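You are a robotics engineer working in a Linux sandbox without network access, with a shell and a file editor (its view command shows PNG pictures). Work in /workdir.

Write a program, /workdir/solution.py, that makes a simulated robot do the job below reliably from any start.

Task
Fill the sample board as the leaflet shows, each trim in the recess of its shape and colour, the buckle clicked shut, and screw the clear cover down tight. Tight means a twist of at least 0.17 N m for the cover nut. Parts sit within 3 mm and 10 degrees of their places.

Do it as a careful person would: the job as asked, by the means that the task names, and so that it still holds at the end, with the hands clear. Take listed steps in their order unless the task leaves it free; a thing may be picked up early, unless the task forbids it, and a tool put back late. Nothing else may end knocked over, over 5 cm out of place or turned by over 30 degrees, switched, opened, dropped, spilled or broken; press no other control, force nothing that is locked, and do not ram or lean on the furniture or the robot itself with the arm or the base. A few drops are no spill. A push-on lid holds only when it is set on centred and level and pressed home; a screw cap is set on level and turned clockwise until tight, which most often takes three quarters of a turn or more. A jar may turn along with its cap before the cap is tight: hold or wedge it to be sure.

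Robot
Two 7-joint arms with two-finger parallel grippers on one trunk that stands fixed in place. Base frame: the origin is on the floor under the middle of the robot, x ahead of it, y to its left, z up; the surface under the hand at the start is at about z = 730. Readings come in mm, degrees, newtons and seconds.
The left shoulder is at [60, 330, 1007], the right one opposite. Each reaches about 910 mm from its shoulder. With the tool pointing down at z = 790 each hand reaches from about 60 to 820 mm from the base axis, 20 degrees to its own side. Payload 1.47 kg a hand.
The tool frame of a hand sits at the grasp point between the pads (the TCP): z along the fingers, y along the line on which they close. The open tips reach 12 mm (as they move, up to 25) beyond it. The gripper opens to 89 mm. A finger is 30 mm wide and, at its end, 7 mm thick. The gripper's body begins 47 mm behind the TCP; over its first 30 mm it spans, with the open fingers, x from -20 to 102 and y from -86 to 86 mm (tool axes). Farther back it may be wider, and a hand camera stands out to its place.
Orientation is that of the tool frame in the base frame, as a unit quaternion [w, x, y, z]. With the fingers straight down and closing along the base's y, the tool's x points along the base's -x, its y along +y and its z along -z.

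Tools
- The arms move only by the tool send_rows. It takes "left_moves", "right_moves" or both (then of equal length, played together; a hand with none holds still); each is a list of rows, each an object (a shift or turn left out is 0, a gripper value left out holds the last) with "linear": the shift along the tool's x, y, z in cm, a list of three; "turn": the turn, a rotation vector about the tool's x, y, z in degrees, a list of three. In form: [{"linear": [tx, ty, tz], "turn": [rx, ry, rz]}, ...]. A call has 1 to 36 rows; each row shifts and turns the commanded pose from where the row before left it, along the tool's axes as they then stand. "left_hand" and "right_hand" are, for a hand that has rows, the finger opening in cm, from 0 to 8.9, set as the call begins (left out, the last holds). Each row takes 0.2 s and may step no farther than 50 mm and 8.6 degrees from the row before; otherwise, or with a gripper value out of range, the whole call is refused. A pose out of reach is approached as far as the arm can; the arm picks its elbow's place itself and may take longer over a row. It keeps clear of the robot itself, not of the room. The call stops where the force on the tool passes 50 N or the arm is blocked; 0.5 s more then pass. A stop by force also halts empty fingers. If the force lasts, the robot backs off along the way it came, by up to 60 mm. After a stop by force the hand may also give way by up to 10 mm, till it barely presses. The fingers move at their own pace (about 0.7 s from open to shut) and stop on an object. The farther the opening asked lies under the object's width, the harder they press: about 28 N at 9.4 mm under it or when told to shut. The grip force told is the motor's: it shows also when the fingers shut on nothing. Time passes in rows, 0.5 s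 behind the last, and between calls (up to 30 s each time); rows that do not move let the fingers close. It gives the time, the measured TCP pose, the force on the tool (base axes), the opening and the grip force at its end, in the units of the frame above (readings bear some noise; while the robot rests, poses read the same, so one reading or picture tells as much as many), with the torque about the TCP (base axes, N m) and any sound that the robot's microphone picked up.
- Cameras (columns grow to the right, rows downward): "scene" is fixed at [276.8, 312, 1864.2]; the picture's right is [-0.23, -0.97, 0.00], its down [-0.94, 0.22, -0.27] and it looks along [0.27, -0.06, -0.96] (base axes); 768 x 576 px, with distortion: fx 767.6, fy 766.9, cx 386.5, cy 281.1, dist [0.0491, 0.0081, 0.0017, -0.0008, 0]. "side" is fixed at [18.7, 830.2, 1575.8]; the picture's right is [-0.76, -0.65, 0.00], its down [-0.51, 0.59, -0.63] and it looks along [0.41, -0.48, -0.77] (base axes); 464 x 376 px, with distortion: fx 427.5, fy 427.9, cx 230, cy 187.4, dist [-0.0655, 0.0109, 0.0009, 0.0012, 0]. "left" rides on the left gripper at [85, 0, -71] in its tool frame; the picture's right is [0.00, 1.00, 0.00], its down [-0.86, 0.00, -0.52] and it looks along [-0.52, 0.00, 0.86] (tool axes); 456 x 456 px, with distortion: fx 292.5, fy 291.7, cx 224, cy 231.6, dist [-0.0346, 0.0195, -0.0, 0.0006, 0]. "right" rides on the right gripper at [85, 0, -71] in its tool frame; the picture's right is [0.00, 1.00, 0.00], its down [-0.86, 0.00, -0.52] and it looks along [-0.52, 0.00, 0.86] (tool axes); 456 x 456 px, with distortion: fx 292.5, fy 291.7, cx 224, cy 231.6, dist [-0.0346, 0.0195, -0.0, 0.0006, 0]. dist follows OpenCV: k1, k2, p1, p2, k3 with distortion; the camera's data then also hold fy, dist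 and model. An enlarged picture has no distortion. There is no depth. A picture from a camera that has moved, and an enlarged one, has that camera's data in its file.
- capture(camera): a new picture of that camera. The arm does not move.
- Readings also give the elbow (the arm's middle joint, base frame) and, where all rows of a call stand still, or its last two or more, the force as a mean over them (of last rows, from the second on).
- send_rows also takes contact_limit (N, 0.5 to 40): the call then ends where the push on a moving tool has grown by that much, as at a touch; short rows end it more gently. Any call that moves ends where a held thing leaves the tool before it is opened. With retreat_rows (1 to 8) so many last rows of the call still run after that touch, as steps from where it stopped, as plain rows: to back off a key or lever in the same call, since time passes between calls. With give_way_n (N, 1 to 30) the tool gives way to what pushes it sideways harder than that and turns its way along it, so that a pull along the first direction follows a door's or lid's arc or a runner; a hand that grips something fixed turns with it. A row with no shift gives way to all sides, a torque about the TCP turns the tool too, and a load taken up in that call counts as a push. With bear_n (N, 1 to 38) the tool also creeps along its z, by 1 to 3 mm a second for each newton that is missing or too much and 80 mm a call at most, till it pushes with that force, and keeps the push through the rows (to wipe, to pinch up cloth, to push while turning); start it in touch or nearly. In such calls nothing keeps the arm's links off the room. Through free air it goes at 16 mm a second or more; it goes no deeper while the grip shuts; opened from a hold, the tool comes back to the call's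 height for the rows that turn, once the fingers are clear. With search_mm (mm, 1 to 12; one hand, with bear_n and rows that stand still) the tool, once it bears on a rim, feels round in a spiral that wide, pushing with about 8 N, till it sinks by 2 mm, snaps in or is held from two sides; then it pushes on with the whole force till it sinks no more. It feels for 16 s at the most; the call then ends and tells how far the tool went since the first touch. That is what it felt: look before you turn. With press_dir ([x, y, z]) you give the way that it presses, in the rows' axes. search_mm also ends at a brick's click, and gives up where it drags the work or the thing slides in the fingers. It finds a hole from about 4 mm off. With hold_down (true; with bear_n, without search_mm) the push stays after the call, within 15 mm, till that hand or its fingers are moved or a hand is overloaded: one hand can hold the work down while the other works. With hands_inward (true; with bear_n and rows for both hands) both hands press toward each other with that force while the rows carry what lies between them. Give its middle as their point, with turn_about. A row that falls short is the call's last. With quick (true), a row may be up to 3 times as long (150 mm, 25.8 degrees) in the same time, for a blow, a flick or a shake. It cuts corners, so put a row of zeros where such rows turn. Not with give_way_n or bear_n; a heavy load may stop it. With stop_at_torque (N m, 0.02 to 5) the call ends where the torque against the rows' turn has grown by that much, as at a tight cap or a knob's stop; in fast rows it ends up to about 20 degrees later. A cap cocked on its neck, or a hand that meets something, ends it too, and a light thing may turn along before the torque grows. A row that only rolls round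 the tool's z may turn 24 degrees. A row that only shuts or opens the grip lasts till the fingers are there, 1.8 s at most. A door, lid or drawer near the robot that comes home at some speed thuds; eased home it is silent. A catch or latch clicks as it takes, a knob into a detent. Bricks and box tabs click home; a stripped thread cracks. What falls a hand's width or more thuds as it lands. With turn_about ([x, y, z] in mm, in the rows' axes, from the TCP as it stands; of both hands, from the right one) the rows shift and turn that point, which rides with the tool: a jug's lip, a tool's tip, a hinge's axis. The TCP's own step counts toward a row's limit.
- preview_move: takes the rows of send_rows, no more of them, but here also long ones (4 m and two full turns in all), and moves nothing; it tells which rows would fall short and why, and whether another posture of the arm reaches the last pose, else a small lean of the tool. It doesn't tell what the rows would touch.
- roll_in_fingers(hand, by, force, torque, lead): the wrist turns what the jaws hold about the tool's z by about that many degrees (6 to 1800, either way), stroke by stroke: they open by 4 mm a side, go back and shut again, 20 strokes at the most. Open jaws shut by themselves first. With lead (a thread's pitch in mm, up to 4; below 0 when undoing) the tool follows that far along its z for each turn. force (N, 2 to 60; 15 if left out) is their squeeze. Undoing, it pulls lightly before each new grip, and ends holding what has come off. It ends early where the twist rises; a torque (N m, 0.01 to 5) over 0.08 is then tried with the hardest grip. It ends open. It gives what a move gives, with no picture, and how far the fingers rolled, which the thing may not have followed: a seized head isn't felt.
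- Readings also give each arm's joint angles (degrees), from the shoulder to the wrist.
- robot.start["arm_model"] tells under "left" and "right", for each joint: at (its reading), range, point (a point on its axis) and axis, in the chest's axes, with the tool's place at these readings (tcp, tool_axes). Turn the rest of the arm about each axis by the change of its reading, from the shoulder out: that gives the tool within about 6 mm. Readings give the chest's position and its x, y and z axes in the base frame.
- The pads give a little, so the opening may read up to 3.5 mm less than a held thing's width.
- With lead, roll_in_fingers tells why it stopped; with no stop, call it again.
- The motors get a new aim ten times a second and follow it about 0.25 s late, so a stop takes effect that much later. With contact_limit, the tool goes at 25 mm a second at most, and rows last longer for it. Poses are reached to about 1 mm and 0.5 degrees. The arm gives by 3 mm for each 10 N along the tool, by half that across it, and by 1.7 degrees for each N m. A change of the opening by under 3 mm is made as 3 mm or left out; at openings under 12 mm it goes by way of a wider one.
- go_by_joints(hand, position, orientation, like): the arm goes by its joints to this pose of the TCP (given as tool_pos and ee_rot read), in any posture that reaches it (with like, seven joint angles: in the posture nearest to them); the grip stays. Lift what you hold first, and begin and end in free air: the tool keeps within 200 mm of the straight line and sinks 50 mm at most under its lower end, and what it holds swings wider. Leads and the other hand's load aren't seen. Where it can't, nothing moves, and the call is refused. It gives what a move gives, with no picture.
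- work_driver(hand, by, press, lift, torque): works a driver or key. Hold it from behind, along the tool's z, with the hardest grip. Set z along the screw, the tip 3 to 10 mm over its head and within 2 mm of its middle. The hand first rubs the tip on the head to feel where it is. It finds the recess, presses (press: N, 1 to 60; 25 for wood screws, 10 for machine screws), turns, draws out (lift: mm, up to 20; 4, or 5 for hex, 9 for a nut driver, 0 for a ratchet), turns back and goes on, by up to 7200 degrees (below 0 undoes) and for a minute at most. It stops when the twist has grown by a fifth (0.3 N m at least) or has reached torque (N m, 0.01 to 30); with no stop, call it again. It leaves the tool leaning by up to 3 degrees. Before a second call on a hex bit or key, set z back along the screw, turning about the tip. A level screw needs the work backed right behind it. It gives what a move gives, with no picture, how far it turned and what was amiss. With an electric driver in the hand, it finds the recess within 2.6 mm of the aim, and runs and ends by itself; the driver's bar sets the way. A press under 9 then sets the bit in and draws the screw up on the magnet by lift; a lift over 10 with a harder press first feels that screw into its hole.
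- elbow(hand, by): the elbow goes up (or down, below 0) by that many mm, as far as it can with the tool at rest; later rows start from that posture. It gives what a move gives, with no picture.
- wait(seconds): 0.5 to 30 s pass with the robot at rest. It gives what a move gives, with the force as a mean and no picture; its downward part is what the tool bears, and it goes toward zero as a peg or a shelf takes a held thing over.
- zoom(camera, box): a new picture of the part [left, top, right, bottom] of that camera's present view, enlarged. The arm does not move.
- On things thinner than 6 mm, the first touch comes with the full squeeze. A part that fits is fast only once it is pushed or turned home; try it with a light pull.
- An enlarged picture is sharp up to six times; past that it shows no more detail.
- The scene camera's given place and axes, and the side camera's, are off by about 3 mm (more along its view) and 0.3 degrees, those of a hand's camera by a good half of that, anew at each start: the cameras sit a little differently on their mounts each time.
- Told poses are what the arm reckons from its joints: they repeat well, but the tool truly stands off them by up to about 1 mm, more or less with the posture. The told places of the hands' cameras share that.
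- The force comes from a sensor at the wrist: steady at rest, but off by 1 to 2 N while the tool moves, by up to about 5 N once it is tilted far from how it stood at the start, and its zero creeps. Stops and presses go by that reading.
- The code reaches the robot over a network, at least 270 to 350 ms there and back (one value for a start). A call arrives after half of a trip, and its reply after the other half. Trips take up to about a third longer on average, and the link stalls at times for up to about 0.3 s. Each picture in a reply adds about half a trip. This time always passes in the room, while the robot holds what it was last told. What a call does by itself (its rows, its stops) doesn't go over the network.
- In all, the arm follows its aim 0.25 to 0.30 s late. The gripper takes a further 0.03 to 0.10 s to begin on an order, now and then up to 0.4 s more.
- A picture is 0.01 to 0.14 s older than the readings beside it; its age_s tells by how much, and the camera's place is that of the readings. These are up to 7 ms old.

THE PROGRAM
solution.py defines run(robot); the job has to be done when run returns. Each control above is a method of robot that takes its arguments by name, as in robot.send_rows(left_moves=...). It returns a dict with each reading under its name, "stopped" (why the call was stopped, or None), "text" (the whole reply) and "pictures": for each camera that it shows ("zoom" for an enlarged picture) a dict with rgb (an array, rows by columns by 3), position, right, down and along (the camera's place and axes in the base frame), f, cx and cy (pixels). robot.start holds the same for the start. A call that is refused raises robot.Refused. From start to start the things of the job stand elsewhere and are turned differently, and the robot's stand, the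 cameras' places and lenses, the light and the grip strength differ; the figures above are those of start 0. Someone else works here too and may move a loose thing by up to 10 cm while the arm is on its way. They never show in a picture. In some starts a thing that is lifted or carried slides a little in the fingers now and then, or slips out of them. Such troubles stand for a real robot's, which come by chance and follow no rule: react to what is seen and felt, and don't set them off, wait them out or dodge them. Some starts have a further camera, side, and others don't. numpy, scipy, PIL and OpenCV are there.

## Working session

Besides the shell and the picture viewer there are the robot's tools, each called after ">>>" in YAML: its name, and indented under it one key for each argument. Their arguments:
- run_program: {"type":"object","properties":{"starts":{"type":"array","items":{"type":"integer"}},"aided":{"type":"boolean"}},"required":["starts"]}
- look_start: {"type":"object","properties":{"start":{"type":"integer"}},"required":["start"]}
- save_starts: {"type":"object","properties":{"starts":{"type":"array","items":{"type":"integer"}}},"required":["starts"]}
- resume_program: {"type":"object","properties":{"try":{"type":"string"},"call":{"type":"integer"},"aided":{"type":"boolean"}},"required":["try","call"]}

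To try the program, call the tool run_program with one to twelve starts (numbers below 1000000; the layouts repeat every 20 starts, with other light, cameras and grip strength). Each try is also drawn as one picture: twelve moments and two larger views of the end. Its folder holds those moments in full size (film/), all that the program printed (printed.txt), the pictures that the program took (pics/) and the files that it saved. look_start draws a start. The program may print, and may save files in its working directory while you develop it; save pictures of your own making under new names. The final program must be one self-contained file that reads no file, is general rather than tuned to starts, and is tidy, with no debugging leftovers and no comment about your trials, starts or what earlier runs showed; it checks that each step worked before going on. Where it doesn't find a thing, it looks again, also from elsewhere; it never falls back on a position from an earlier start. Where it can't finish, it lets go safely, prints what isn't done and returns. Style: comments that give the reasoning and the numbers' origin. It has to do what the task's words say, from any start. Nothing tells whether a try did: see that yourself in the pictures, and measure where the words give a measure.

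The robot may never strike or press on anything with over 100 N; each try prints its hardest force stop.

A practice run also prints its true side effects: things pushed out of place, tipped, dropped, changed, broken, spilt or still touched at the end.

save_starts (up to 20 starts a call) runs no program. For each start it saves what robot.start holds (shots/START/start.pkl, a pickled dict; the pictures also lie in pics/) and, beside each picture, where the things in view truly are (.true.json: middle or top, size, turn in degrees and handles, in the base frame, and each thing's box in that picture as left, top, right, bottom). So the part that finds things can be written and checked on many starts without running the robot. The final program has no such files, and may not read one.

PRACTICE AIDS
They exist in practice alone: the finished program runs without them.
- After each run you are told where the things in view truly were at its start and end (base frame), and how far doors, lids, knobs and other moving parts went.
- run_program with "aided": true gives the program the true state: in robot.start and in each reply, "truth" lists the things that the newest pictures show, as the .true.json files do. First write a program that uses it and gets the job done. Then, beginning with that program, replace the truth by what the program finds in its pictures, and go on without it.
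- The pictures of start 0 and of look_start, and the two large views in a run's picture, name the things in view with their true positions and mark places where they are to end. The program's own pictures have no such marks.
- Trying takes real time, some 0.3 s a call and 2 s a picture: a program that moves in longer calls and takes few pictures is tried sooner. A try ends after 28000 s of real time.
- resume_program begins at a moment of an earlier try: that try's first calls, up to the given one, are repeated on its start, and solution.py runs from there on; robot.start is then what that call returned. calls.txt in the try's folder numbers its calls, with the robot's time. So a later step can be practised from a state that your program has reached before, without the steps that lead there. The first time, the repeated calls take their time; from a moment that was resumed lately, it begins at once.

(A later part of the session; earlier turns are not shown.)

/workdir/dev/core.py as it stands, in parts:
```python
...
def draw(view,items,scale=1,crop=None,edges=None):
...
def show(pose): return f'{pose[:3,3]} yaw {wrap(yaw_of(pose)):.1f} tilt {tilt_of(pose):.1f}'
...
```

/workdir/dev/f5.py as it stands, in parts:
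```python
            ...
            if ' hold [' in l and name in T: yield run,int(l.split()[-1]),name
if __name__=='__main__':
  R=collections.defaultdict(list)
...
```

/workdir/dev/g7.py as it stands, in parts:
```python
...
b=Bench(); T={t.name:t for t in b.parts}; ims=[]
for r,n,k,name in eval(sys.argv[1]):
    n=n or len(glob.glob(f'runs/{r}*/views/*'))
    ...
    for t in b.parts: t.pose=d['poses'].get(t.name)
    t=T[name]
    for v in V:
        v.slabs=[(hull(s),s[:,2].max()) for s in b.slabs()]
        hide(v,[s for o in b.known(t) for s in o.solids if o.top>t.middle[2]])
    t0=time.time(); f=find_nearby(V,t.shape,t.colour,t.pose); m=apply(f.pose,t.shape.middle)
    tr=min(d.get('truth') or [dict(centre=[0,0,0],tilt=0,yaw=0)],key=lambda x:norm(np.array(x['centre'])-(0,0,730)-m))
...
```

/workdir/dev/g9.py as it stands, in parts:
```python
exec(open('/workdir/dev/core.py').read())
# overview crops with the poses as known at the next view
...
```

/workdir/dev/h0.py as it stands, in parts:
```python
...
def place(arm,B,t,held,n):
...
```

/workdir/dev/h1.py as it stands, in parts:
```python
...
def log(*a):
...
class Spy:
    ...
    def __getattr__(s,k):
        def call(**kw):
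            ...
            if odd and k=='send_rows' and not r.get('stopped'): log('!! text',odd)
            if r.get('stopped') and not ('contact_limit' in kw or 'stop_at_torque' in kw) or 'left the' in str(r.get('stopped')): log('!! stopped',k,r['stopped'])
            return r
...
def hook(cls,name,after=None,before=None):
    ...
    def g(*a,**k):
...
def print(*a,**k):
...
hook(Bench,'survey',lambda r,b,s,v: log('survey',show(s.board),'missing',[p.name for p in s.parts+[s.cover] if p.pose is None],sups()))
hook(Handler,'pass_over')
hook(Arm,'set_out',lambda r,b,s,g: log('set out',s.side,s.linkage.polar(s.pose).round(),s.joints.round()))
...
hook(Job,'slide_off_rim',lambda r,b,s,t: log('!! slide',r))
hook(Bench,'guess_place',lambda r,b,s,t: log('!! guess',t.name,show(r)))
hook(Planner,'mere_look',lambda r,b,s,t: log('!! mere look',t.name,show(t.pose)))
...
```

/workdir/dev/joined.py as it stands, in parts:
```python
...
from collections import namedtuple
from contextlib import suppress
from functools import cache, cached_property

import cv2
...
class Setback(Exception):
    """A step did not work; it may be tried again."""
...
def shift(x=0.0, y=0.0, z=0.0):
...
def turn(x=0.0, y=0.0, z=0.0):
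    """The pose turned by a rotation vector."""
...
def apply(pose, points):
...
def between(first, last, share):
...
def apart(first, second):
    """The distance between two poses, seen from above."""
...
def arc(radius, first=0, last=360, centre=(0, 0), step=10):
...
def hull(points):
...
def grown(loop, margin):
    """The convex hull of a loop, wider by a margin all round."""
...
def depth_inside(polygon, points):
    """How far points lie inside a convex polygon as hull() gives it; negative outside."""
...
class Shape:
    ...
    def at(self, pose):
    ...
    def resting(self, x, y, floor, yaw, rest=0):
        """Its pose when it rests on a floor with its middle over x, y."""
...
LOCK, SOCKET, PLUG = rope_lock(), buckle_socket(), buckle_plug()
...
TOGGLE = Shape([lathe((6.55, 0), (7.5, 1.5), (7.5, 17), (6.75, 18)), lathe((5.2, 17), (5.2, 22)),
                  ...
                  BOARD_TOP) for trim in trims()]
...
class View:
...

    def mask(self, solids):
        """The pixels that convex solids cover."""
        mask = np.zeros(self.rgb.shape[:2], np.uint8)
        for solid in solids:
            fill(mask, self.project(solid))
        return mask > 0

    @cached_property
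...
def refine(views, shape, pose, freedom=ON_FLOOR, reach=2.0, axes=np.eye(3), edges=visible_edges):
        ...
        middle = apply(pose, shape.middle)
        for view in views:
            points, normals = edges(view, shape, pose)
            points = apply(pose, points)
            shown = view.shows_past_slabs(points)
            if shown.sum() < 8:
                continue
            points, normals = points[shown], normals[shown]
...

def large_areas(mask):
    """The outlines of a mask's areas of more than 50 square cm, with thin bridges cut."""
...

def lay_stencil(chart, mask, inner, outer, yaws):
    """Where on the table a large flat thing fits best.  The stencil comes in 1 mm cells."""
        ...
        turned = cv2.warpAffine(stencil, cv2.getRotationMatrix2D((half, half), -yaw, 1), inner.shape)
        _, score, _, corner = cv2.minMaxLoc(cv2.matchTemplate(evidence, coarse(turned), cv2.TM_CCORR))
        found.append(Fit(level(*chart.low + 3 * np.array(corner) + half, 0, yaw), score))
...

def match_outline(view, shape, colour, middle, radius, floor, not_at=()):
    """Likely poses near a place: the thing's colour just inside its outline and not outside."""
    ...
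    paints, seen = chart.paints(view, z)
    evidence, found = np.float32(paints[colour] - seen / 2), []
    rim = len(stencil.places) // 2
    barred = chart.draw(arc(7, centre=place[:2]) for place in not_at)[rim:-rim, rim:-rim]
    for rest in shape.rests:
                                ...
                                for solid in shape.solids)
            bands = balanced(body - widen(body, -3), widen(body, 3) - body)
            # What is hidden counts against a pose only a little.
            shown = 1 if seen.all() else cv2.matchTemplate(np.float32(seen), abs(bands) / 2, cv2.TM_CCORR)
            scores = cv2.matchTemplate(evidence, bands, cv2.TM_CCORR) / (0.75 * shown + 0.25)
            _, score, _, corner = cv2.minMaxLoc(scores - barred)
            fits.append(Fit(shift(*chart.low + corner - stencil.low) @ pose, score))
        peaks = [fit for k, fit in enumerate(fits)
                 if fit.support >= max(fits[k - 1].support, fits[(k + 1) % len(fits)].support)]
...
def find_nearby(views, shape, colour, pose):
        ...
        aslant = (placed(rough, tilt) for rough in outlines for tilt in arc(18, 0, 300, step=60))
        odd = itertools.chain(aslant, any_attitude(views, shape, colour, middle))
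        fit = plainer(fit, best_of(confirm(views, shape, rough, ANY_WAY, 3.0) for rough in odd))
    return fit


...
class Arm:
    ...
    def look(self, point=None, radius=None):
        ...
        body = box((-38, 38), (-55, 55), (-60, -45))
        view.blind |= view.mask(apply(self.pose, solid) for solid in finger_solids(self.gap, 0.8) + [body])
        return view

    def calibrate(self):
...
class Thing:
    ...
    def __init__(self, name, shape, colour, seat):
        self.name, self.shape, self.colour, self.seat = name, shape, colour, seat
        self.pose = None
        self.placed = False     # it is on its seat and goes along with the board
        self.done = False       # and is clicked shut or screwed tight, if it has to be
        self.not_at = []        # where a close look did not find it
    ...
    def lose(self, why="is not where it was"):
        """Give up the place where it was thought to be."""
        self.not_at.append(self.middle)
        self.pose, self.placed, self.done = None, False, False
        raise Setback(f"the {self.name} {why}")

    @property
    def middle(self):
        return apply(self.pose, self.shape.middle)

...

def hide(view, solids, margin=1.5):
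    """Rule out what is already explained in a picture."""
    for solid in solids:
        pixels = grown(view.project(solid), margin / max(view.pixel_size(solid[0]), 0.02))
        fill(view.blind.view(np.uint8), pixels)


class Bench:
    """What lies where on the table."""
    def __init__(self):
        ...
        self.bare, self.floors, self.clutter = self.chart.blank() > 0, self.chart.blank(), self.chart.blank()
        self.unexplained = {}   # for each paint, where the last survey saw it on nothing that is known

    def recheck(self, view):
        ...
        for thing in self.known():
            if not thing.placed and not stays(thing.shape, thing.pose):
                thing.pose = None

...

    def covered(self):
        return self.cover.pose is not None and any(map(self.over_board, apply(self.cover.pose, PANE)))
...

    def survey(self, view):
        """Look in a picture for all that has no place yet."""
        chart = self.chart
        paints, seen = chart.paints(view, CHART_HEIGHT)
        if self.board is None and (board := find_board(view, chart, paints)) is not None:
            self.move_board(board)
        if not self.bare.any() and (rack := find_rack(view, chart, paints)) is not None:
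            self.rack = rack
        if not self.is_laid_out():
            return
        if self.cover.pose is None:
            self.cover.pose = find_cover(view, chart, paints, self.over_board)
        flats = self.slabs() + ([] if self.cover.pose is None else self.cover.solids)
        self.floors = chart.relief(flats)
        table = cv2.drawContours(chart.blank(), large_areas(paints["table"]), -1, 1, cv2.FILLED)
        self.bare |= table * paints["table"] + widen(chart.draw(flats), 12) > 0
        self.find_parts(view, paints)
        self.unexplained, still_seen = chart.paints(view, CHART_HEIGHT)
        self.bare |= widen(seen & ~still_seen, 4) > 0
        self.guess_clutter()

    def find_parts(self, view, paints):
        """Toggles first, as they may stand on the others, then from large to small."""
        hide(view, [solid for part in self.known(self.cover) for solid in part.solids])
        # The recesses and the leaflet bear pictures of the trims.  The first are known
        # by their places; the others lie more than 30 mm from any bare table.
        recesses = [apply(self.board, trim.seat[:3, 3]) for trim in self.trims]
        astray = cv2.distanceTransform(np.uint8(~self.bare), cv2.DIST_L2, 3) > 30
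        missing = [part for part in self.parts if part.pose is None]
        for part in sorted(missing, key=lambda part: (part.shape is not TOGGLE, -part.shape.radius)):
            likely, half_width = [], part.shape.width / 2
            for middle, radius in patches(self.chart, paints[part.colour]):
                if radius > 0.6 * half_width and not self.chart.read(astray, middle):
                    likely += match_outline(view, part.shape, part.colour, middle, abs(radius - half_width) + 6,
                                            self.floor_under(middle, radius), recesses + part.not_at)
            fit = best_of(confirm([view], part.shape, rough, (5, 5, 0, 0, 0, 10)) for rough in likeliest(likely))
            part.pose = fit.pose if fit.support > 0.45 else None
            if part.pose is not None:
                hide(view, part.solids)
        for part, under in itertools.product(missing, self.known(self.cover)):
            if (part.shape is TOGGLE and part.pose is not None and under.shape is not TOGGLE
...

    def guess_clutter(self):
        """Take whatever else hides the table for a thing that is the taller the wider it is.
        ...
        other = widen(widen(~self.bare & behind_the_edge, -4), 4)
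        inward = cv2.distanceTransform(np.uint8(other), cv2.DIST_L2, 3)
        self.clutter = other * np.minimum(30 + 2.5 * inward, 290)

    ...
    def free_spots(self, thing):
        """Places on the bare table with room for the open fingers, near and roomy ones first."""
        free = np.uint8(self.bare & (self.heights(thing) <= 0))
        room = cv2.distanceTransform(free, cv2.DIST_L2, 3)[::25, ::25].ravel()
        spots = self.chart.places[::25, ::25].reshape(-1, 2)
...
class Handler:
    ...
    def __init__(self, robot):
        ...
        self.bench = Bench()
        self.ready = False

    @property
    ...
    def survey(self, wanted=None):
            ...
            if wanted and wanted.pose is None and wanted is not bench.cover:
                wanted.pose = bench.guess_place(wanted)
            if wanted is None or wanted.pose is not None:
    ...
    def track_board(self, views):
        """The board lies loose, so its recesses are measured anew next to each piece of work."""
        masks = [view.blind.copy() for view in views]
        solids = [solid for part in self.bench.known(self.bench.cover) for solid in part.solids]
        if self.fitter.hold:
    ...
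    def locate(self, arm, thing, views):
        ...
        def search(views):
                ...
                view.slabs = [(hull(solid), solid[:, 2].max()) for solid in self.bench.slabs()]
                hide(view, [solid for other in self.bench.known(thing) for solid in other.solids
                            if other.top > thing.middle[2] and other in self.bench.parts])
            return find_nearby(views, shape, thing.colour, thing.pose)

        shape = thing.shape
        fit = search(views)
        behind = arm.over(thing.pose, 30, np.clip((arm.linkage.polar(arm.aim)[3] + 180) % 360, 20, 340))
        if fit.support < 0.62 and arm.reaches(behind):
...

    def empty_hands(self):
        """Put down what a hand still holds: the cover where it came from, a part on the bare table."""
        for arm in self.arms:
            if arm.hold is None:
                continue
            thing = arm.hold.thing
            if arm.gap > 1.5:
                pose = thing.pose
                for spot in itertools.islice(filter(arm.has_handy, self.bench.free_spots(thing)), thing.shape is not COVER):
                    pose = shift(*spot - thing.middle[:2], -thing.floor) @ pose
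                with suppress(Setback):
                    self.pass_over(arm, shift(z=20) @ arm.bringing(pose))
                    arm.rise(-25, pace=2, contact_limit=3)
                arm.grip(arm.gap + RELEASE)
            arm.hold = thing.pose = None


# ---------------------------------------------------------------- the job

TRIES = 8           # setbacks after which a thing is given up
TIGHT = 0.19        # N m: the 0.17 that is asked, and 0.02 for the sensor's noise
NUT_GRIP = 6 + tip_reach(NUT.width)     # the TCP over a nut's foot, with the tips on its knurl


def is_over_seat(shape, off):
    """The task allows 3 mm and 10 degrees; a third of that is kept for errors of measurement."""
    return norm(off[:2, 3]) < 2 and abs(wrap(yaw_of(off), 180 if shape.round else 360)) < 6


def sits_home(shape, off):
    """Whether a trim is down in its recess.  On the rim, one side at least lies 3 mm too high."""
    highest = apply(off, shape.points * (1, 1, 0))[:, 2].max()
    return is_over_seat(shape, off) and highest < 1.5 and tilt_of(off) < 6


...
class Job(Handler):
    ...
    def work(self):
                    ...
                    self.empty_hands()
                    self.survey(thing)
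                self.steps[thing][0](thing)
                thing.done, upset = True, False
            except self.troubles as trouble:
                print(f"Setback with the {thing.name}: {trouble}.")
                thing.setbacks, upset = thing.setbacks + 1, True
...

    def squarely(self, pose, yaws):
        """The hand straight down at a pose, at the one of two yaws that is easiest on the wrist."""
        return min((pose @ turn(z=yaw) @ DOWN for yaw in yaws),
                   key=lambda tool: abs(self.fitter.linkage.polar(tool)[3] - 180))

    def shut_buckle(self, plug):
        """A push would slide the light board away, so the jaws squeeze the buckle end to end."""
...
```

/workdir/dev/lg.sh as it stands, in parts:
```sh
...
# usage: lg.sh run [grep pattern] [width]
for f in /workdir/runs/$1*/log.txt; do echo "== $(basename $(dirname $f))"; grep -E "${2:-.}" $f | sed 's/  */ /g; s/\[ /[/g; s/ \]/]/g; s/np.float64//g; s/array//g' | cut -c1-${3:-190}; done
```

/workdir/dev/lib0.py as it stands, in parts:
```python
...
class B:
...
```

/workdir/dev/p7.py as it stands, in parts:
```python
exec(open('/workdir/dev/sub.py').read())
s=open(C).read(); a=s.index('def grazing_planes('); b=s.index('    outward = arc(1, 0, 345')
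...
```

View /workdir/dev/v.png

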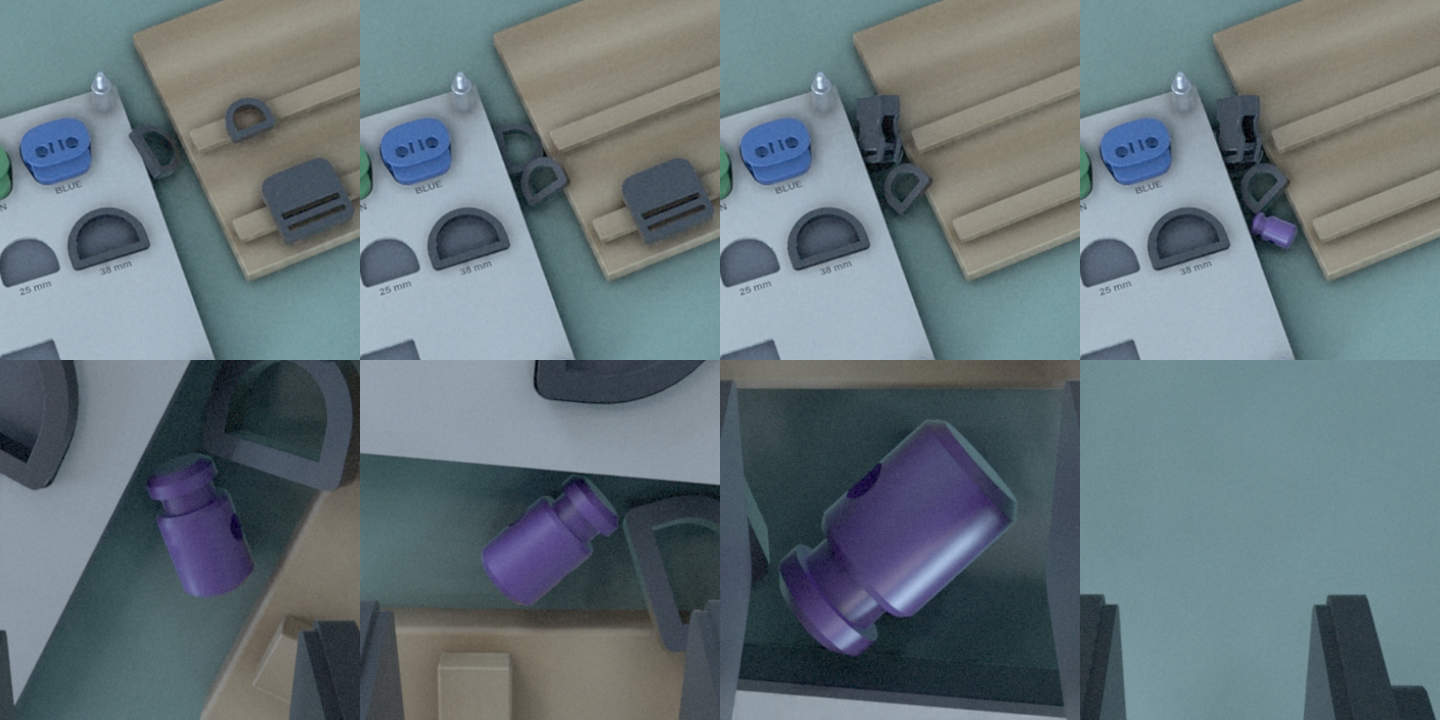

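```bash
cd /workdir && python3 - <<'EOF'
exec(open('dev/sub.py').read())
s=open(E).read()
a=s.index("    def survey(self, view):"); b=s.index("    def guess_clutter(self):")
new='''    def survey(self, view):
        """Look in a picture for all that has no place yet."""
        chart = self.chart
        paints, seen = chart.paints(view, CHART_HEIGHT)
        if self.board is None and (board := find_board(view, chart, paints)) is not None:
            self.move_board(board)
        if not self.bare.any() and (rack := find_rack(view, chart, paints)) is not None:
            self.rack = rack
        if not self.is_laid_out():
            return
        if self.cover.pose is None:
            self.cover.pose = find_cover(view, chart, paints, self.over_board)
        flats = self.slabs() + ([] if self.cover.pose is None else self.cover.solids)
        self.floors = chart.relief(flats)
        table = cv2.drawContours(chart.blank(), large_areas(paints["table"]), -1, 1, cv2.FILLED)
        self.bare |= table * paints["table"] + widen(chart.draw(flats), 12) > 0
        self.find_parts(view, paints)
        shadows = [view.on_plane(view.project(part.points), CHART_HEIGHT) for part in self.known(self.cover)]
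        self.bare |= widen(chart.draw(shadows), 5) > 0
        self.guess_clutter()

    def on_table(self):
        """The bare table with its holes of up to 60 mm, which leaves out the leaflet's pictures."""
        return distance_to(distance_to(self.bare) > 30) > 30

    def unexplained(self, view, colour):
        """A picture less all that is known to show a colour, and less the toggles, which may stand on things."""
        solids = [apply(self.board, rim) for rim, trim in zip(RIMS, self.trims) if trim.colour == colour]
        for thing in self.known():
            if thing.colour == colour or thing.shape is TOGGLE:
                solids += KNOB.at(thing.pose) if thing is self.cover else thing.solids
        return view.without(solids)

    def find_parts(self, view, paints):
        """Toggles first, then from large to small."""
        missing, on_table = [part for part in self.parts if part.pose is None], self.on_table()
        for part in sorted(missing, key=lambda part: (part.shape is not TOGGLE, -part.shape.radius)):
            likely, half_width, rest = [], part.shape.width / 2, self.unexplained(view, part.colour)
            for middle, radius in patches(self.chart, paints[part.colour] & on_table):
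                if radius > 0.6 * half_width:
                    likely += match_outline(rest, part.shape, part.colour, middle, abs(radius - half_width) + 6,
                                            self.floor_under(middle, radius), part.not_at)
            fit = best_of(confirm([rest], part.shape, rough, (5, 5, 0, 0, 0, 10)) for rough in likeliest(likely))
            part.pose = fit.pose if fit.support > 0.45 else None
        for part, under in itertools.product(missing, self.known(self.cover)):
            if (part.shape is TOGGLE and part.pose is not None and under.shape is not TOGGLE
                    and part.overlaps(under)):
                part.pose = along_sight(view, part.pose, part.middle, under.top - part.floor)

    def guess_place(self, view, part):
        """Where a part that was not recognised is worth a close look, or None.

        It may stand on edge; and in its own recess it looks much like the picture printed there.
        """
        paints, _ = self.chart.paints(self.unexplained(view, part.colour), CHART_HEIGHT)
        poses = [part.shape.resting(*middle, self.floor_under(middle, radius), 0)
                 for middle, radius in patches(self.chart, paints[part.colour] & self.on_table())
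                 if 0.4 < radius / part.shape.radius < 1.6]
        if part in self.trims:
            poses.append(self.board @ part.seat)
        poses = [pose for pose in poses if all(norm((place - pose[:3, 3])[:2]) > 5 for place in part.not_at)]
        return min(poses, key=lambda pose: apart(pose, part.last_seen), default=None)

'''
open(E,'w').write(s[:a]+new+s[b:])
sub(E,'''        self.unexplained = {}   # for each paint, where the last survey saw it on nothing that is known
''','')
sub(E,'''def hide(view, solids, margin=1.5):
    """Rule out what is already explained in a picture."""
    for solid in solids:
        pixels = grown(view.project(solid), margin / max(view.pixel_size(solid[0]), 0.02))
        fill(view.blind.view(np.uint8), pixels)


''','')
sub(E,'''        self.pose = None
        self.placed = False ''','''        self.pose = None
        self.last_seen = shift(400)     # a search begins here
        self.placed = False ''')
sub(E,'''        self.not_at.append(self.middle)
        self.pose, self.placed, self.done = None, False, False
        raise Setback(f"the {self.name} {why}")
''','''        self.not_at.append(self.middle)
        self.forget()
        raise Setback(f"the {self.name} {why}")

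    def forget(self):
        self.last_seen, self.pose, self.placed, self.done = self.pose, None, False, False
''')
sub(E,'''            if not thing.placed and not stays(thing.shape, thing.pose):
                thing.pose = None''','''            if not thing.placed and not stays(thing.shape, thing.pose):
                thing.forget()''')
sub(E,'''        inward = cv2.distanceTransform(np.uint8(other), cv2.DIST_L2, 3)
        self.clutter = other * np.minimum(30 + 2.5 * inward, 290)''','''        self.clutter = other * np.minimum(30 + 2.5 * distance_to(other == 0), 290)''')
sub(E,'''        free = np.uint8(self.bare & (self.heights(thing) <= 0))
        room = cv2.distanceTransform(free, cv2.DIST_L2, 3)[::25, ::25].ravel()''','''        room = distance_to(~self.bare | (self.heights(thing) > 0))[::25, ::25].ravel()''')
sub(C,'''def large_areas(mask):''','''def distance_to(mask):
    return cv2.distanceTransform(np.uint8(~mask), cv2.DIST_L2, 3)


def large_areas(mask):''')
sub(C,'''            bands = balanced(body - widen(body, -3), widen(body, 3) - body)
            # What is hidden counts against a pose only a little.
            shown = 1 if seen.all() else cv2.matchTemplate(np.float32(seen), abs(bands) / 2, cv2.TM_CCORR)
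            scores = cv2.matchTemplate(evidence, bands, cv2.TM_CCORR) / (0.75 * shown + 0.25)
''','''            bands = balanced(body - widen(body, -3), widen(body, 3) - body)
            scores = correlate(evidence, bands)
            if not seen.all():
                # What is hidden counts against a pose only a little, as long as some of the colour shows.
                scores *= correlate(paints[colour], np.maximum(bands, 0)) > 0.2
                scores /= 0.75 * correlate(seen, abs(bands) / 2) + 0.25
''')
sub(C,'''    evidence, found = np.float32(paints[colour] - seen / 2), []''','''    evidence, found = paints[colour] - seen / 2, []''')
sub(C,'''def lay_stencil(''','''def correlate(image, stencil):
    return cv2.matchTemplate(np.float32(image), stencil, cv2.TM_CCORR)


def lay_stencil(''')
sub(C,'''cv2.minMaxLoc(cv2.matchTemplate(evidence, coarse(turned), cv2.TM_CCORR))''','''cv2.minMaxLoc(correlate(evidence, coarse(turned)))''')
sub(B,'''    def mask(self, solids):
        """The pixels that convex solids cover."""
        mask = np.zeros(self.rgb.shape[:2], np.uint8)
        for solid in solids:
            fill(mask, self.project(solid))
        return mask > 0
''','''    def without(self, solids, margin=1.5):
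        """The same picture, blind to convex solids and a margin round them."""
        other = copy(self)
        other.smooth, other.blind = self.smooth, self.blind.copy()
        for solid in solids:
            pixels = grown(self.project(solid), margin / max(self.pixel_size(solid[0]), 0.02))
            fill(other.blind.view(np.uint8), pixels)
        return other
''')
sub(A,'''from contextlib import suppress
''','''from contextlib import suppress
from copy import copy
''')
sub(D,'''        view.blind |= view.mask(apply(self.pose, solid) for solid in finger_solids(self.gap, 0.8) + [body])
        return view
''','''        return view.without([apply(self.pose, solid) for solid in finger_solids(self.gap, 0.8) + [body]], 0)
''')
sub(F,'''        masks = [view.blind.copy() for view in views]
''','')
sub(F,'''        for view in views:
            hide(view, solids, 0.3)
        fit = refine_around(views, BOARD, self.bench.board, 5, (3, 3, 0.3, 0, 0, 1), 1.5, recess_edges)
        for view, mask in zip(views, masks):
            view.blind = mask
''','''        views = [view.without(solids, 0.3) for view in views]
        fit = refine_around(views, BOARD, self.bench.board, 5, (3, 3, 0.3, 0, 0, 1), 1.5, recess_edges)
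''')
sub(F,'''                hide(view, [solid for other in self.bench.known(thing) for solid in other.solids
                            if other.top > thing.middle[2] and other in self.bench.parts])
            return find_nearby(views, shape, thing.colour, thing.pose)

        shape = thing.shape
''','''            return find_nearby([view.without(others) for view in views], shape, thing.colour, thing.pose)

        shape = thing.shape
        others = [solid for other in self.bench.known(thing) for solid in other.solids
                  if other.top > thing.middle[2] and other in self.bench.parts]
''')
sub(F,'''bench.guess_place(wanted)''','''bench.guess_place(view, wanted)''')
sub(G,'''        for view in views:
            hide(view, [apply(found.pose, SOCKET.points)], 0.3)
''','''        views = [view.without([apply(found.pose, SOCKET.points)], 0.3) for view in views]
''')
sub(H,'''lambda r,b,s,t: log('!! guess',t.name,show(r))''','''lambda r,b,s,v,t: log('!! guess',t.name,show(r))''')
EOF
grep -n "hide(" src/*.py; cat > dev/i1.py <<'EOF'
exec(open('/workdir/dev/core.py').read())
# replay surveys at stored overviews
import os
_b=best_of; SUP=[]
def best_of(f):
    r=_b(f)
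    if sys._getframe(1).f_code.co_name=='find_parts': SUP.append((sys._getframe(1).f_locals['part'].name,round(r.support,2)))
    return r
def replay(r,n,fresh=False):
    v=view(r,n); b=Bench(); SUP.clear()
    if not fresh:
        b.board=v.d['board']; b.rack=v.d.get('rack')
        for t in b.parts+[b.cover]:
            t.pose=v.d['poses'].get(t.name); t.placed=t.pose is not None and apart(t.pose,b.board@t.seat)<2.5
    b.recheck(v); miss=[t for t in b.parts if t.pose is None]; b.survey(v); return b,v,miss
if __name__=='__main__' and len(sys.argv)>1:
  for r,n in eval(sys.argv[1]):
    t0=time.time(); b,v,miss=replay(r,n); print(r,n,round(time.time()-t0,1))
    for t in miss:
        G=[]
        if t.pose is None:
            while (p:=b.guess_place(v,t)) is not None: G.append(p[:3,3].round()); t.not_at.append(p[:3,3])
        print('   ',t.name,dict(SUP)[t.name],None if t.pose is None else t.middle.round(),*G)
EOF
python3 dev/i1.py "[('027_start51',n) for n in (80,146,165,284,312,346,378)]+[('027_start53',n) for n in (101,167,277,333)]"
```

```text
027_start51 80 9.0
    38 mm strap ring 0.58 [357. -24.   3.]
    20 mm ladder buckle 0.61 [ 344. -142.    4.]
027_start51 146 7.3
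    38 mm strap ring 0.57 [358. -24.   3.]
    25 mm strap ring 0.6 [ 370. -158.   10.]
027_start51 165 6.7
    38 mm strap ring 0.54 [359. -24.   3.]
    25 mm strap ring 0.61 [ 369. -154.   10.]
027_start51 284 9.1
    38 mm strap ring 0.59 [357. -24.   3.]
    25 mm strap ring 0.56 [359. -13.   3.]
    buckle socket 0.32 None [306. -53.  -0.] [357. 108.  13.] [ 366. -156.   12.] [489. 232.  16.] [ 384. -560.   -0.]
027_start51 312 9.4
    38 mm strap ring 0.59 [357. -24.   3.]
    25 mm strap ring 0.57 [361. -11.   3.]
    buckle socket 0.61 [182. -79.   7.]
027_start51 346 13.0
    38 mm strap ring 0.58 [358. -24.   3.]
    25 mm strap ring 0.59 [362. -11.   3.]
    buckle socket 0.63 [183. -79.   7.]
    purple toggle 0.89 [432. 219.  33.]
027_start51 378 10.6
    38 mm strap ring 0.58 [358. -24.   3.]
    25 mm strap ring 0.61 [360. -11.   3.]
    buckle socket 0.64 [183. -79.   7.]
    orange toggle 0.89 [467. -57.  32.]
027_start53 101 5.3
    25 mm strap ring 0.49 [520. 141.  19.]
027_start53 167 7.1
    25 mm strap ring 0.47 [496. 136.  19.]
    20 mm strap ring 0.56 [522. 141.  19.]
027_start53 277 9.2
    25 mm strap ring 0.43 None [478. 239.  14.] [357. 351.  17.] [257. 761.   0.]
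    20 mm strap ring 0.41 None [478. 279.  14.] [357. 351.  17.] [257. 761.   0.]
    buckle socket 0.43 None [408. 259.  14.] [357. 351.  16.] [356. 412.  16.]
027_start53 333 13.0
    25 mm strap ring 0.48 [488. 140.  18.]
    20 mm strap ring 0.59 [487. 135.  18.]
    buckle socket 0.47 [531. 139.  22.]
    purple toggle 0.68 [457. 140.  29.]
```

```bash
cd /workdir && python3 - <<'EOF'
exec(open('dev/sub.py').read())
s=open(E).read()
a=s.index("    def unexplained(self, view, colour):"); b=s.index("        for part, under in itertools.product(missing")
new='''    def explained(self, colours):
        """All that is known to show some colours: the parts and the pictures in their recesses."""
        solids = [apply(self.board, rim) for rim, trim in zip(RIMS, self.trims) if trim.colour in colours]
        return solids + [part.points for part in self.known(self.cover) if part.colour in colours]

    def recognise(self, view, part, mask):
        """A part's pose among the patches of its colour, or None.  A toggle may stand on it."""
        taken, likely, half_width = self.explained([part.colour]), [], part.shape.width / 2
        view = view.without(taken + [other.points for other in self.known() if other.shape is TOGGLE])
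        taken += [arc(7, centre=place[:2]) for place in part.not_at]
        for middle, radius in patches(self.chart, mask):
            if radius > 0.6 * half_width:
                likely += match_outline(view, part.shape, part.colour, middle, abs(radius - half_width) + 6,
                                        self.floor_under(middle, radius), taken)
        fit = best_of(confirm([view], part.shape, rough, (5, 5, 0, 0, 0, 10)) for rough in likeliest(likely))
        return fit.pose if fit.support > 0.45 else None

    def find_parts(self, view, paints):
        """Toggles first, then from large to small."""
        missing, on_table = [part for part in self.parts if part.pose is None], self.on_table()
        for part in sorted(missing, key=lambda part: (part.shape is not TOGGLE, -part.shape.radius)):
            part.pose = self.recognise(view, part, paints[part.colour] & on_table)
'''
open(E,'w').write(s[:a]+new+s[b:])
sub(E,'''        paints, _ = self.chart.paints(self.unexplained(view, part.colour), CHART_HEIGHT)
''','''        knob = [] if self.cover.pose is None else KNOB.at(self.cover.pose)
        paints, _ = self.chart.paints(view.without(self.explained(PAINTS) + knob, 3), CHART_HEIGHT)
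''')
sub(C,'''floor, not_at=()):''','''floor, taken=()):''')
sub(C,'''chart.draw(arc(7, centre=place[:2]) for place in not_at)[''','''chart.draw(taken)[''')
sub(E,'''    def covered(self):''','''    def in_gap(self, thing):
        """Whether a thing lies between the board and the rack, where the fingers have no room."""
        distances = [-depth_inside(hull(slab), thing.middle) for slab in self.slabs()[:2]]
        return min(distances) > -3 and sum(distances) < 40

    def covered(self):''')
sub(F,'''    def empty_hands(self):
        """Put down what a hand still holds: the cover where it came from, a part on the bare table."""
        for arm in self.arms:
            if arm.hold is None:
                continue
            thing = arm.hold.thing
            if arm.gap > 1.5:
                pose = thing.pose
                for spot in itertools.islice(filter(arm.has_handy, self.bench.free_spots(thing)), thing.shape is not COVER):
                    pose = shift(*spot - thing.middle[:2], -thing.floor) @ pose
                with suppress(Setback):
                    self.pass_over(arm, shift(z=20) @ arm.bringing(pose))
                    arm.rise(-25, pace=2, contact_limit=3)
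                arm.grip(arm.gap + RELEASE)
            arm.hold = thing.pose = None
''','''    def empty_hands(self):
        """Put down what a hand still holds: the cover where it came from, a part on the bare table."""
        for arm in self.arms:
            if arm.hold is None:
                continue
            thing = arm.hold.thing
            if arm.gap > 1.5:
                pose, spots = thing.pose, list(filter(arm.has_handy, self.bench.free_spots(thing)))
                if spots and thing.shape is not COVER:
                    pose = shift(*spots[0] - thing.middle[:2], -thing.floor) @ pose
                with suppress(Setback):
                    self.pass_over(arm, shift(z=20) @ arm.bringing(pose))
                    arm.rise(-25, pace=2, contact_limit=3)
                arm.grip(arm.gap + RELEASE)
            thing.pose, arm.hold = arm.carried(), None
            thing.forget()

    def squarely(self, pose, yaws):
        """The hand straight down at a pose, at the one of two yaws that is easiest on the wrist."""
        return min((pose @ turn(z=yaw) @ DOWN for yaw in yaws),
                   key=lambda tool: abs(self.fitter.linkage.polar(tool)[3] - 180))

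    def widen_gap(self, thing):
        """Push the board 25 mm from the rack with shut fingers, beside a thing that has fallen between."""
        arm, board = self.fitter, self.bench.board
        y = apply(inv(board), thing.middle)[1]
        y = -np.sign(y) * max(thing.shape.radius + 25 - abs(y), 0)
        tool = self.squarely(board @ shift(BOARD_HALF[0] + 10, y, BOARD_TOP - 5 + tip_reach(0)), (90, -90))
        self.travel(arm, shift(z=20) @ tool, 0)
        self.gap_widened = True
        if arm.move(tool, pace=3, contact_limit=3):
            arm.move(shift(*-27 * board[:3, 0]) @ tool, pace=3, contact_limit=12)
            arm.move(shift(*3 * board[:3, 0]) @ arm.aim)
''')
sub(F,'''        self.ready = False
''','''        self.ready = self.gap_widened = False
''')
sub(G,'''    def squarely(self, pose, yaws):
        """The hand straight down at a pose, at the one of two yaws that is easiest on the wrist."""
        return min((pose @ turn(z=yaw) @ DOWN for yaw in yaws),
                   key=lambda tool: abs(self.fitter.linkage.polar(tool)[3] - 180))

''','')
sub(G,'''                    self.survey(thing)
''','''                    self.survey(thing)
                if thing.setbacks and self.bench.in_gap(thing) and not self.gap_widened:
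                    self.widen_gap(thing)
                    self.survey(thing)
''')
sub(H,'''hook(Handler,'pass_over')''','''hook(Handler,'pass_over'); hook(Handler,'widen_gap',lambda r,b,s,t: log('!! widen',(inv(s.bench.board)@s.fitter.pose)[:3,3],s.fitter.force))''')
s=open('dev/g7.py').read()
s=s.replace("""        hide(v,[s for o in b.known(t) for s in o.solids if o.top>t.middle[2]])
""","""    V=[v.without([s for o in b.known(t) for s in o.solids if o.top>t.middle[2] and norm(o.middle-t.middle)>12]) for v in V]
""").replace("for r,n,k,name in","for r,n,k,name,*g in").replace("    t=T[name]\n","    t=T[name]\n    if g: t.pose=t.shape.resting(*g[0],0)\n")
open('dev/g7.py','w').write(s)
EOF
python3 dev/i1.py "[('027_start51',n) for n in (284,378)]+[('027_start53',n) for n in (277,)]"; python3 dev/g7.py "[('027_start51',298,4,'25 mm strap ring',(366,-155,12)),('027_start51',296,2,'25 mm strap ring',(366,-155,12)),('027_start51',158,4,'25 mm strap ring'),('027_start53',171,4,'buckle plug')]"
```

```text
027_start51 284 8.8
25 mm strap ring 298 [ 363.35 -153.05   13.03] 1 90 sup 0.52 14.7 s | truth [364.0, -155.0, 743.0] -88.0 90
25 mm strap ring 296 [ 363.99 -152.44   12.12] 3 87 sup 0.49 8.7 s | truth [364.0, -155.0, 743.0] -88.0 90
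25 mm strap ring 158 [ 370.12 -154.26   14.02] -54 0 sup 0.36 19.0 s | truth [372.0, -158.0, 743.0] -109.0 37
buckle plug 171 [ 394.99 -230.18    3.5 ] 92 0 sup 0.48 23.8 s | truth [370.0, -155.0, 734.0] -42.0 0Traceback (most recent call last):
  File "/workdir/dev/i1.py", line 23, in <module>
    print('   ',t.name,dict(SUP)[t.name],None if t.pose is None else t.middle.round(),*G)
                       ~~~~~~~~~^^^^^^^^
KeyError: '38 mm strap ring'
```

View /workdir/dev/v.png

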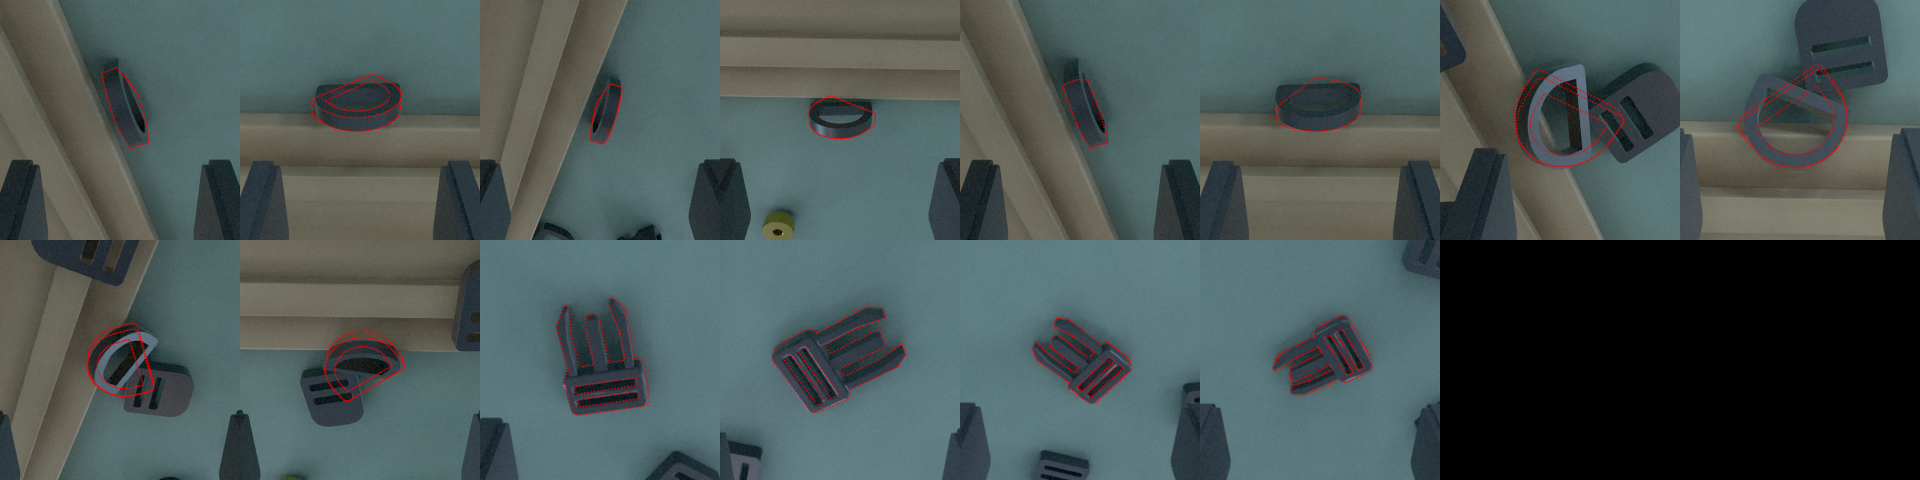

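```bash
cd /workdir && python3 - <<'EOF'
exec(open('dev/sub.py').read())
sub(C,'''        odd = itertools.chain(aslant, any_attitude(views, shape, colour, middle))
        fit = plainer(fit, best_of(confirm(views, shape, rough, ANY_WAY, 3.0) for rough in odd))
    return fit
''','''        odd = best_of(confirm(views, shape, rough, ANY_WAY, 3.0)
                      for rough in itertools.chain(aslant, any_attitude(views, shape, colour, middle)))
        # The plane of a steep thing shows more plainly than its turn in that plane.
        spun = [confirm(views, shape, Fit(odd.pose @ turn(z=spin), 0.5), ANY_WAY, 3.0) for spin in range(0, 360, 15)]
        fit = plainer(fit, best_of(spun + [odd]))
    return fit
''')
sub('dev/i1.py',"=='find_parts'","=='recognise'")
EOF
python3 dev/i1.py "[('027_start51',n) for n in (284,378)]+[('027_start53',n) for n in (277,)]"; python3 dev/g7.py "[('027_start51',298,4,'25 mm strap ring',(366,-155,12)),('027_start51',296,2,'25 mm strap ring',(366,-155,12)),('027_start51',158,4,'25 mm strap ring'),('027_start53',169,2,'buckle plug')]"; cat runs/02[2-7]*/log.txt | grep "locate buckle plug" | sed 's/.*, \([0-9.]*\)\] view.*/\1/' | sort | tr '\n' ' '
```

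```text
027_start51 284 7.9
    38 mm strap ring 0.59 [357. -24.   3.]
    25 mm strap ring 0.43 None [ 366. -156.   12.] [306. -53.   0.] [427.  88.  13.] [ 384. -560.    0.]
    buckle socket 0.32 None [306. -53.  -0.] [357. 108.  13.] [ 366. -156.   12.] [ 384. -560.   -0.]
027_start51 378 10.8
    38 mm strap ring 0.58 [358. -24.   3.]
    25 mm strap ring 0.36 None [171. -54.   0.] [427.  88.  13.] [ 366. -156.   12.] [ 384. -560.    0.]
    buckle socket 0.64 [183. -79.   7.]
    orange toggle 0.89 [467. -57.  32.]
027_start53 277 10.2
    25 mm strap ring 0.43 None [478. 239.  14.] [357. 351.  17.] [257. 761.   0.]
    20 mm strap ring 0.42 None [478. 279.  14.] [357. 351.  17.] [257. 761.   0.]
    buckle socket 0.43 None [408. 259.  14.] [357. 351.  16.] [356. 412.  16.]
25 mm strap ring 298 [ 363.45 -155.39   13.99] 45 90 sup 0.71 17.5 s | truth [364.0, -155.0, 743.0] -88.0 90
25 mm strap ring 296 [ 363.6  -155.47   13.93] 133 89 sup 0.61 9.8 s | truth [364.0, -155.0, 743.0] -88.0 90
25 mm strap ring 158 [ 371.37 -157.79   13.81] -118 37 sup 0.71 22.5 s | truth [372.0, -158.0, 743.0] -109.0 37
buckle plug 169 [ 395.31 -229.91    4.32] 92 0 sup 0.62 13.5 s | truth [370.0, -155.0, 734.0] -42.0 0
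0.56 0.62 0.64 0.65 0.65 0.65 0.66 0.66 0.66 0.66 0.67 0.68 0.68 0.68 0.68 0.69 0.69 0.69 0.71 0.71 0.71 0.71 0.71 0.72 0.72 0.72 0.72 0.73 0.73 0.73 0.73 0.73 0.73 0.73 0.73 0.73 0.73 0.73 0.74 0.74 0.74 0.74 0.74 0.74 0.74 0.74 0.74 0.74 0.74 0.75 0.76 0.76 0.76 0.77 0.77 0.77 
```

View /workdir/dev/v.png

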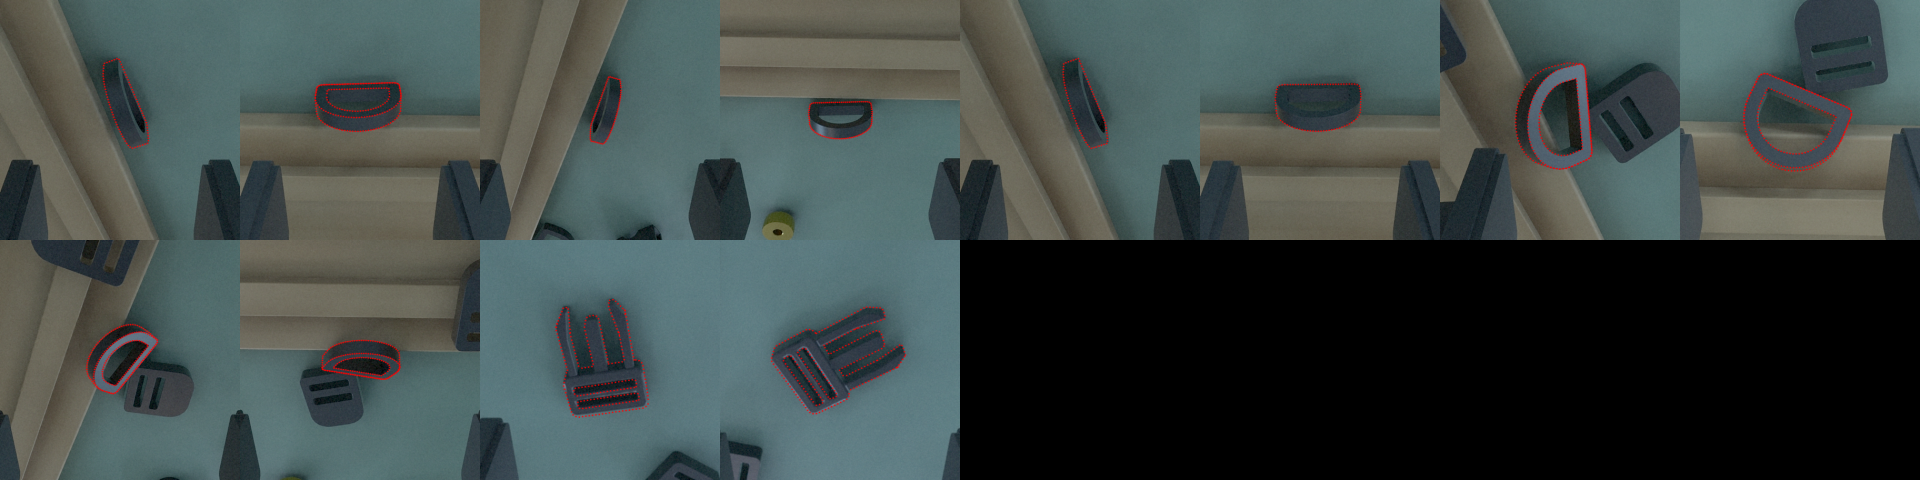

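```bash
cd /workdir && python3 - <<'EOF'
exec(open('dev/sub.py').read())
sub(F,'''            fit = search(views)
        # The picture''','''            fit = best_of([fit, search(views)])
        # The picture''')
sub(E,'''                 if 0.4 < radius / part.shape.radius < 1.6]''','''                 if radius > 0.4 * part.shape.radius]''')
sub(G,'TRIES = 8 ','TRIES = 12')
sub(H,'''or 'left the' in str(r.get('stopped')):''','''or 'left the' in str(r.get('stopped')) or 'passed its limit' in str(r.get('stopped')):''')
EOF
f=$(ls -d runs/027*56*); sed 's/  */ /g; s/\[ /[/g; s/ \]/]/g; s/np.float64//g; s/array//g' $f/log.txt | awk '($1>=795 && $1<=835)||($1>=1240&&$1<=1270)' | cut -c1-175 | grep -v PRINT | head -40; cat runs/02[2-7]*/log.txt | grep -E "track" | grep -v SETB | sed 's/.*[[, ]\([0-9.]*\)\] view.*/\1/' | sort | head -30 | tr '\n' ' '
```

```text
 797 1604 lower [-0.1 -0.47 2.14] -0.2 F [0.1 -0.9 -0.3]
 799 1606 aside [445. -55. 0.] yaw -0.0 tilt 0.0
 803 1613 locate 20 mm ladder buckle [444.88 -55.63 0.4] yaw -0.1 tilt 0.0 moved [-0.03 -0.16 0.4] truth err [-0.12 -0.63 0.4] -0 tilt 0 sup [0.1, 0.11, 0.19, 0.88] view 175
 807 1625 take 20 mm ladder buckle left square polar [-45. 545. 28. 225. -0. 0.] gap 45 33.0 32.9 23.2 N held [0.5 -0. 27.81] F [-0.1 -1. -0.5] sup [0.95] view 176
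 810 1632 !! SETBACK in track_board the board is not where it was sup [0.4] view 177
 813 1643 emptied [('20 mm ladder buckle', 32.9)]
 825 1655 recheck lost [] board True
 825 1655 survey [565.41 250.64 0.91] yaw -90.1 tilt 0.0 missing [] sup [0.89, 0.83] view 178
 827 1668 set out left [-4. 508. 320. 180. 0. 0.] [4. 6. -0. 96. -0. 78. 0.]
 831 1676 locate 20 mm ladder buckle [569.41 294.92 14.86] yaw -178.3 tilt 1.9 moved [1.66 0.95 -1.05] truth err [-5.7 6.99 2.85] -89 tilt 0 sup [0.17, 0.17, 0.17, 0.64] view 
 835 1688 take 20 mm ladder buckle left rough polar [-4. 511. 45. 186. -0. 0.] gap 45 33.2 0.0 18.3 N held [1.01 0. 29.95] F [-0.2 -1.2 -0.4] sup [0.44] view 181
1241 2551 aside [445. -55. 0.] yaw 180.0 tilt 0.0
1245 2558 locate buckle plug [444.85 -56.63 0.35] yaw -179.8 tilt 0.0 moved [-0.3 -1.18 0.35] sup [0.17, 0.17, 0.72, 0.74] view 264
1249 2570 take buckle plug left square polar [-47. 532. 26. 47. 0. -0.] gap 44 31.8 31.9 23.0 N held [-19.3 0. 26.54] F [0.3 -1.9 -0.5] sup [0.82] view 265
1252 2576 !! SETBACK in track_board the board is not where it was sup [0.29] view 266
1255 2585 emptied [('buckle plug', 31.9)]
1267 2597 recheck lost [] board True
1267 2597 survey [563.74 253.67 0.62] yaw -89.9 tilt 0.0 missing [] sup [0.92, 0.7] view 267
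1269 2610 set out left [-47. 532. 320. 180. 0. 0.] [45. 10. 2. 90. -0. 79. 0.]
0.55 0.56 0.56 0.58 0.59 0.6 0.61 0.63 0.63 0.63 0.63 0.64 0.64 0.64 0.64 0.65 0.65 0.65 0.65 0.65 0.65 0.65 0.66 0.66 0.66 0.66 0.67 0.67 0.67 0.67 
```

```bash
cd /workdir && f=$(ls -d runs/027*56*); grep -E "survey|track| board " $f/log.txt | awk '($1>=700 && $1<=900)||($1>=1150&&$1<=1330)' | sed 's/  */ /g; s/\[ /[/g' | cut -c1-110; python3 - <<'EOF'
exec(open('/workdir/dev/core.py').read())
ims=[]
for n in (177,266):
    v=view('027_start56',n); ims.append(cv2.resize(draw(v,[(BOARD,v.d['board'])],edges=recess_edges),(456,456)))
for n in (180,181):
    v=view('027_start56',n); ims.append(cv2.resize(draw(v,[]),(456,456)))
mont(ims,4,gamma=1)
EOF
```

```text
 700 1400 recheck lost [] board True
 700 1400 survey [565.26 249.78 0.94] yaw -90.1 tilt 0.0 missing [] sup [0.84, 0.6] view 151
 727 1465 track [-0.06 1.13 0.22] 0.0 sup [0.89] view 158
 738 1481 track [0.12 -0.25 -0.25] 0.06 sup [0.68] view 161
 762 1516 recheck lost [] board True
 762 1516 survey [565.41 250.64 0.91] yaw -90.1 tilt 0.0 missing [] sup [0.87, 0.83] view 165
 783 1560 recheck lost [] board True
 783 1560 survey [565.41 250.64 0.91] yaw -90.1 tilt 0.0 missing [] sup [0.87, 0.81] view 170
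 810 1632 !! SETBACK in track_board the board is not where it was sup [0.4] view 177
 810 1632 !! PRINT Setback with the 20 mm ladder buckle: the board is not where it was.
 825 1655 recheck lost [] board True
 825 1655 survey [565.41 250.64 0.91] yaw -90.1 tilt 0.0 missing [] sup [0.89, 0.83] view 178
 847 1698 recheck lost [] board True
 847 1698 survey [565.41 250.64 0.91] yaw -90.1 tilt 0.0 missing [] sup [0.89, 0.83] view 182
 868 1742 recheck lost [] board True
 868 1742 survey [565.41 250.64 0.91] yaw -90.1 tilt 0.0 missing [] sup [0.89, 0.81] view 187
 882 1786 track [-2.55 4.2 0.18] 0.45 sup [0.88] view 191
 890 1798 track [0.58 -0.51 0.24] 0.01 sup [0.8] view 194
1157 2360 recheck lost [] board True
1157 2360 survey [564.27 254.27 -0. ] yaw -89.6 tilt 0.0 missing [] sup [0.89, 0.89] view 245
1170 2394 track [-0.2 -0.77 0.62] -0.1 sup [0.82] view 249
1178 2406 track [0.15 0.44 0.01] -0.16 sup [0.86] view 252
1225 2503 recheck lost [] board True
1225 2503 survey [563.74 253.67 0.62] yaw -89.9 tilt 0.0 missing [] sup [0.92, 0.71] view 259
1252 2576 !! SETBACK in track_board the board is not where it was sup [0.29] view 266
1252 2576 !! PRINT Setback with the buckle plug: the board is not where it was.
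1267 2597 recheck lost [] board True
1267 2597 survey [563.74 253.67 0.62] yaw -89.9 tilt 0.0 missing [] sup [0.92, 0.7] view 267
1280 2635 track [-0.41 1.16 -0.01] -2.19 sup [0.64] view 271
1293 2656 track [-0.84 -0.69 0. ] 2.44 sup [0.71] view 274
1304 2675 track [-0.13 -0.66 -0.38] 0.04 sup [0.77] view 276
1308 2684 track [0.47 0.45 0.44] -0.1 sup [0.88] view 278
1310 2693 !! PRINT The board is filled and its cover is tight.
```

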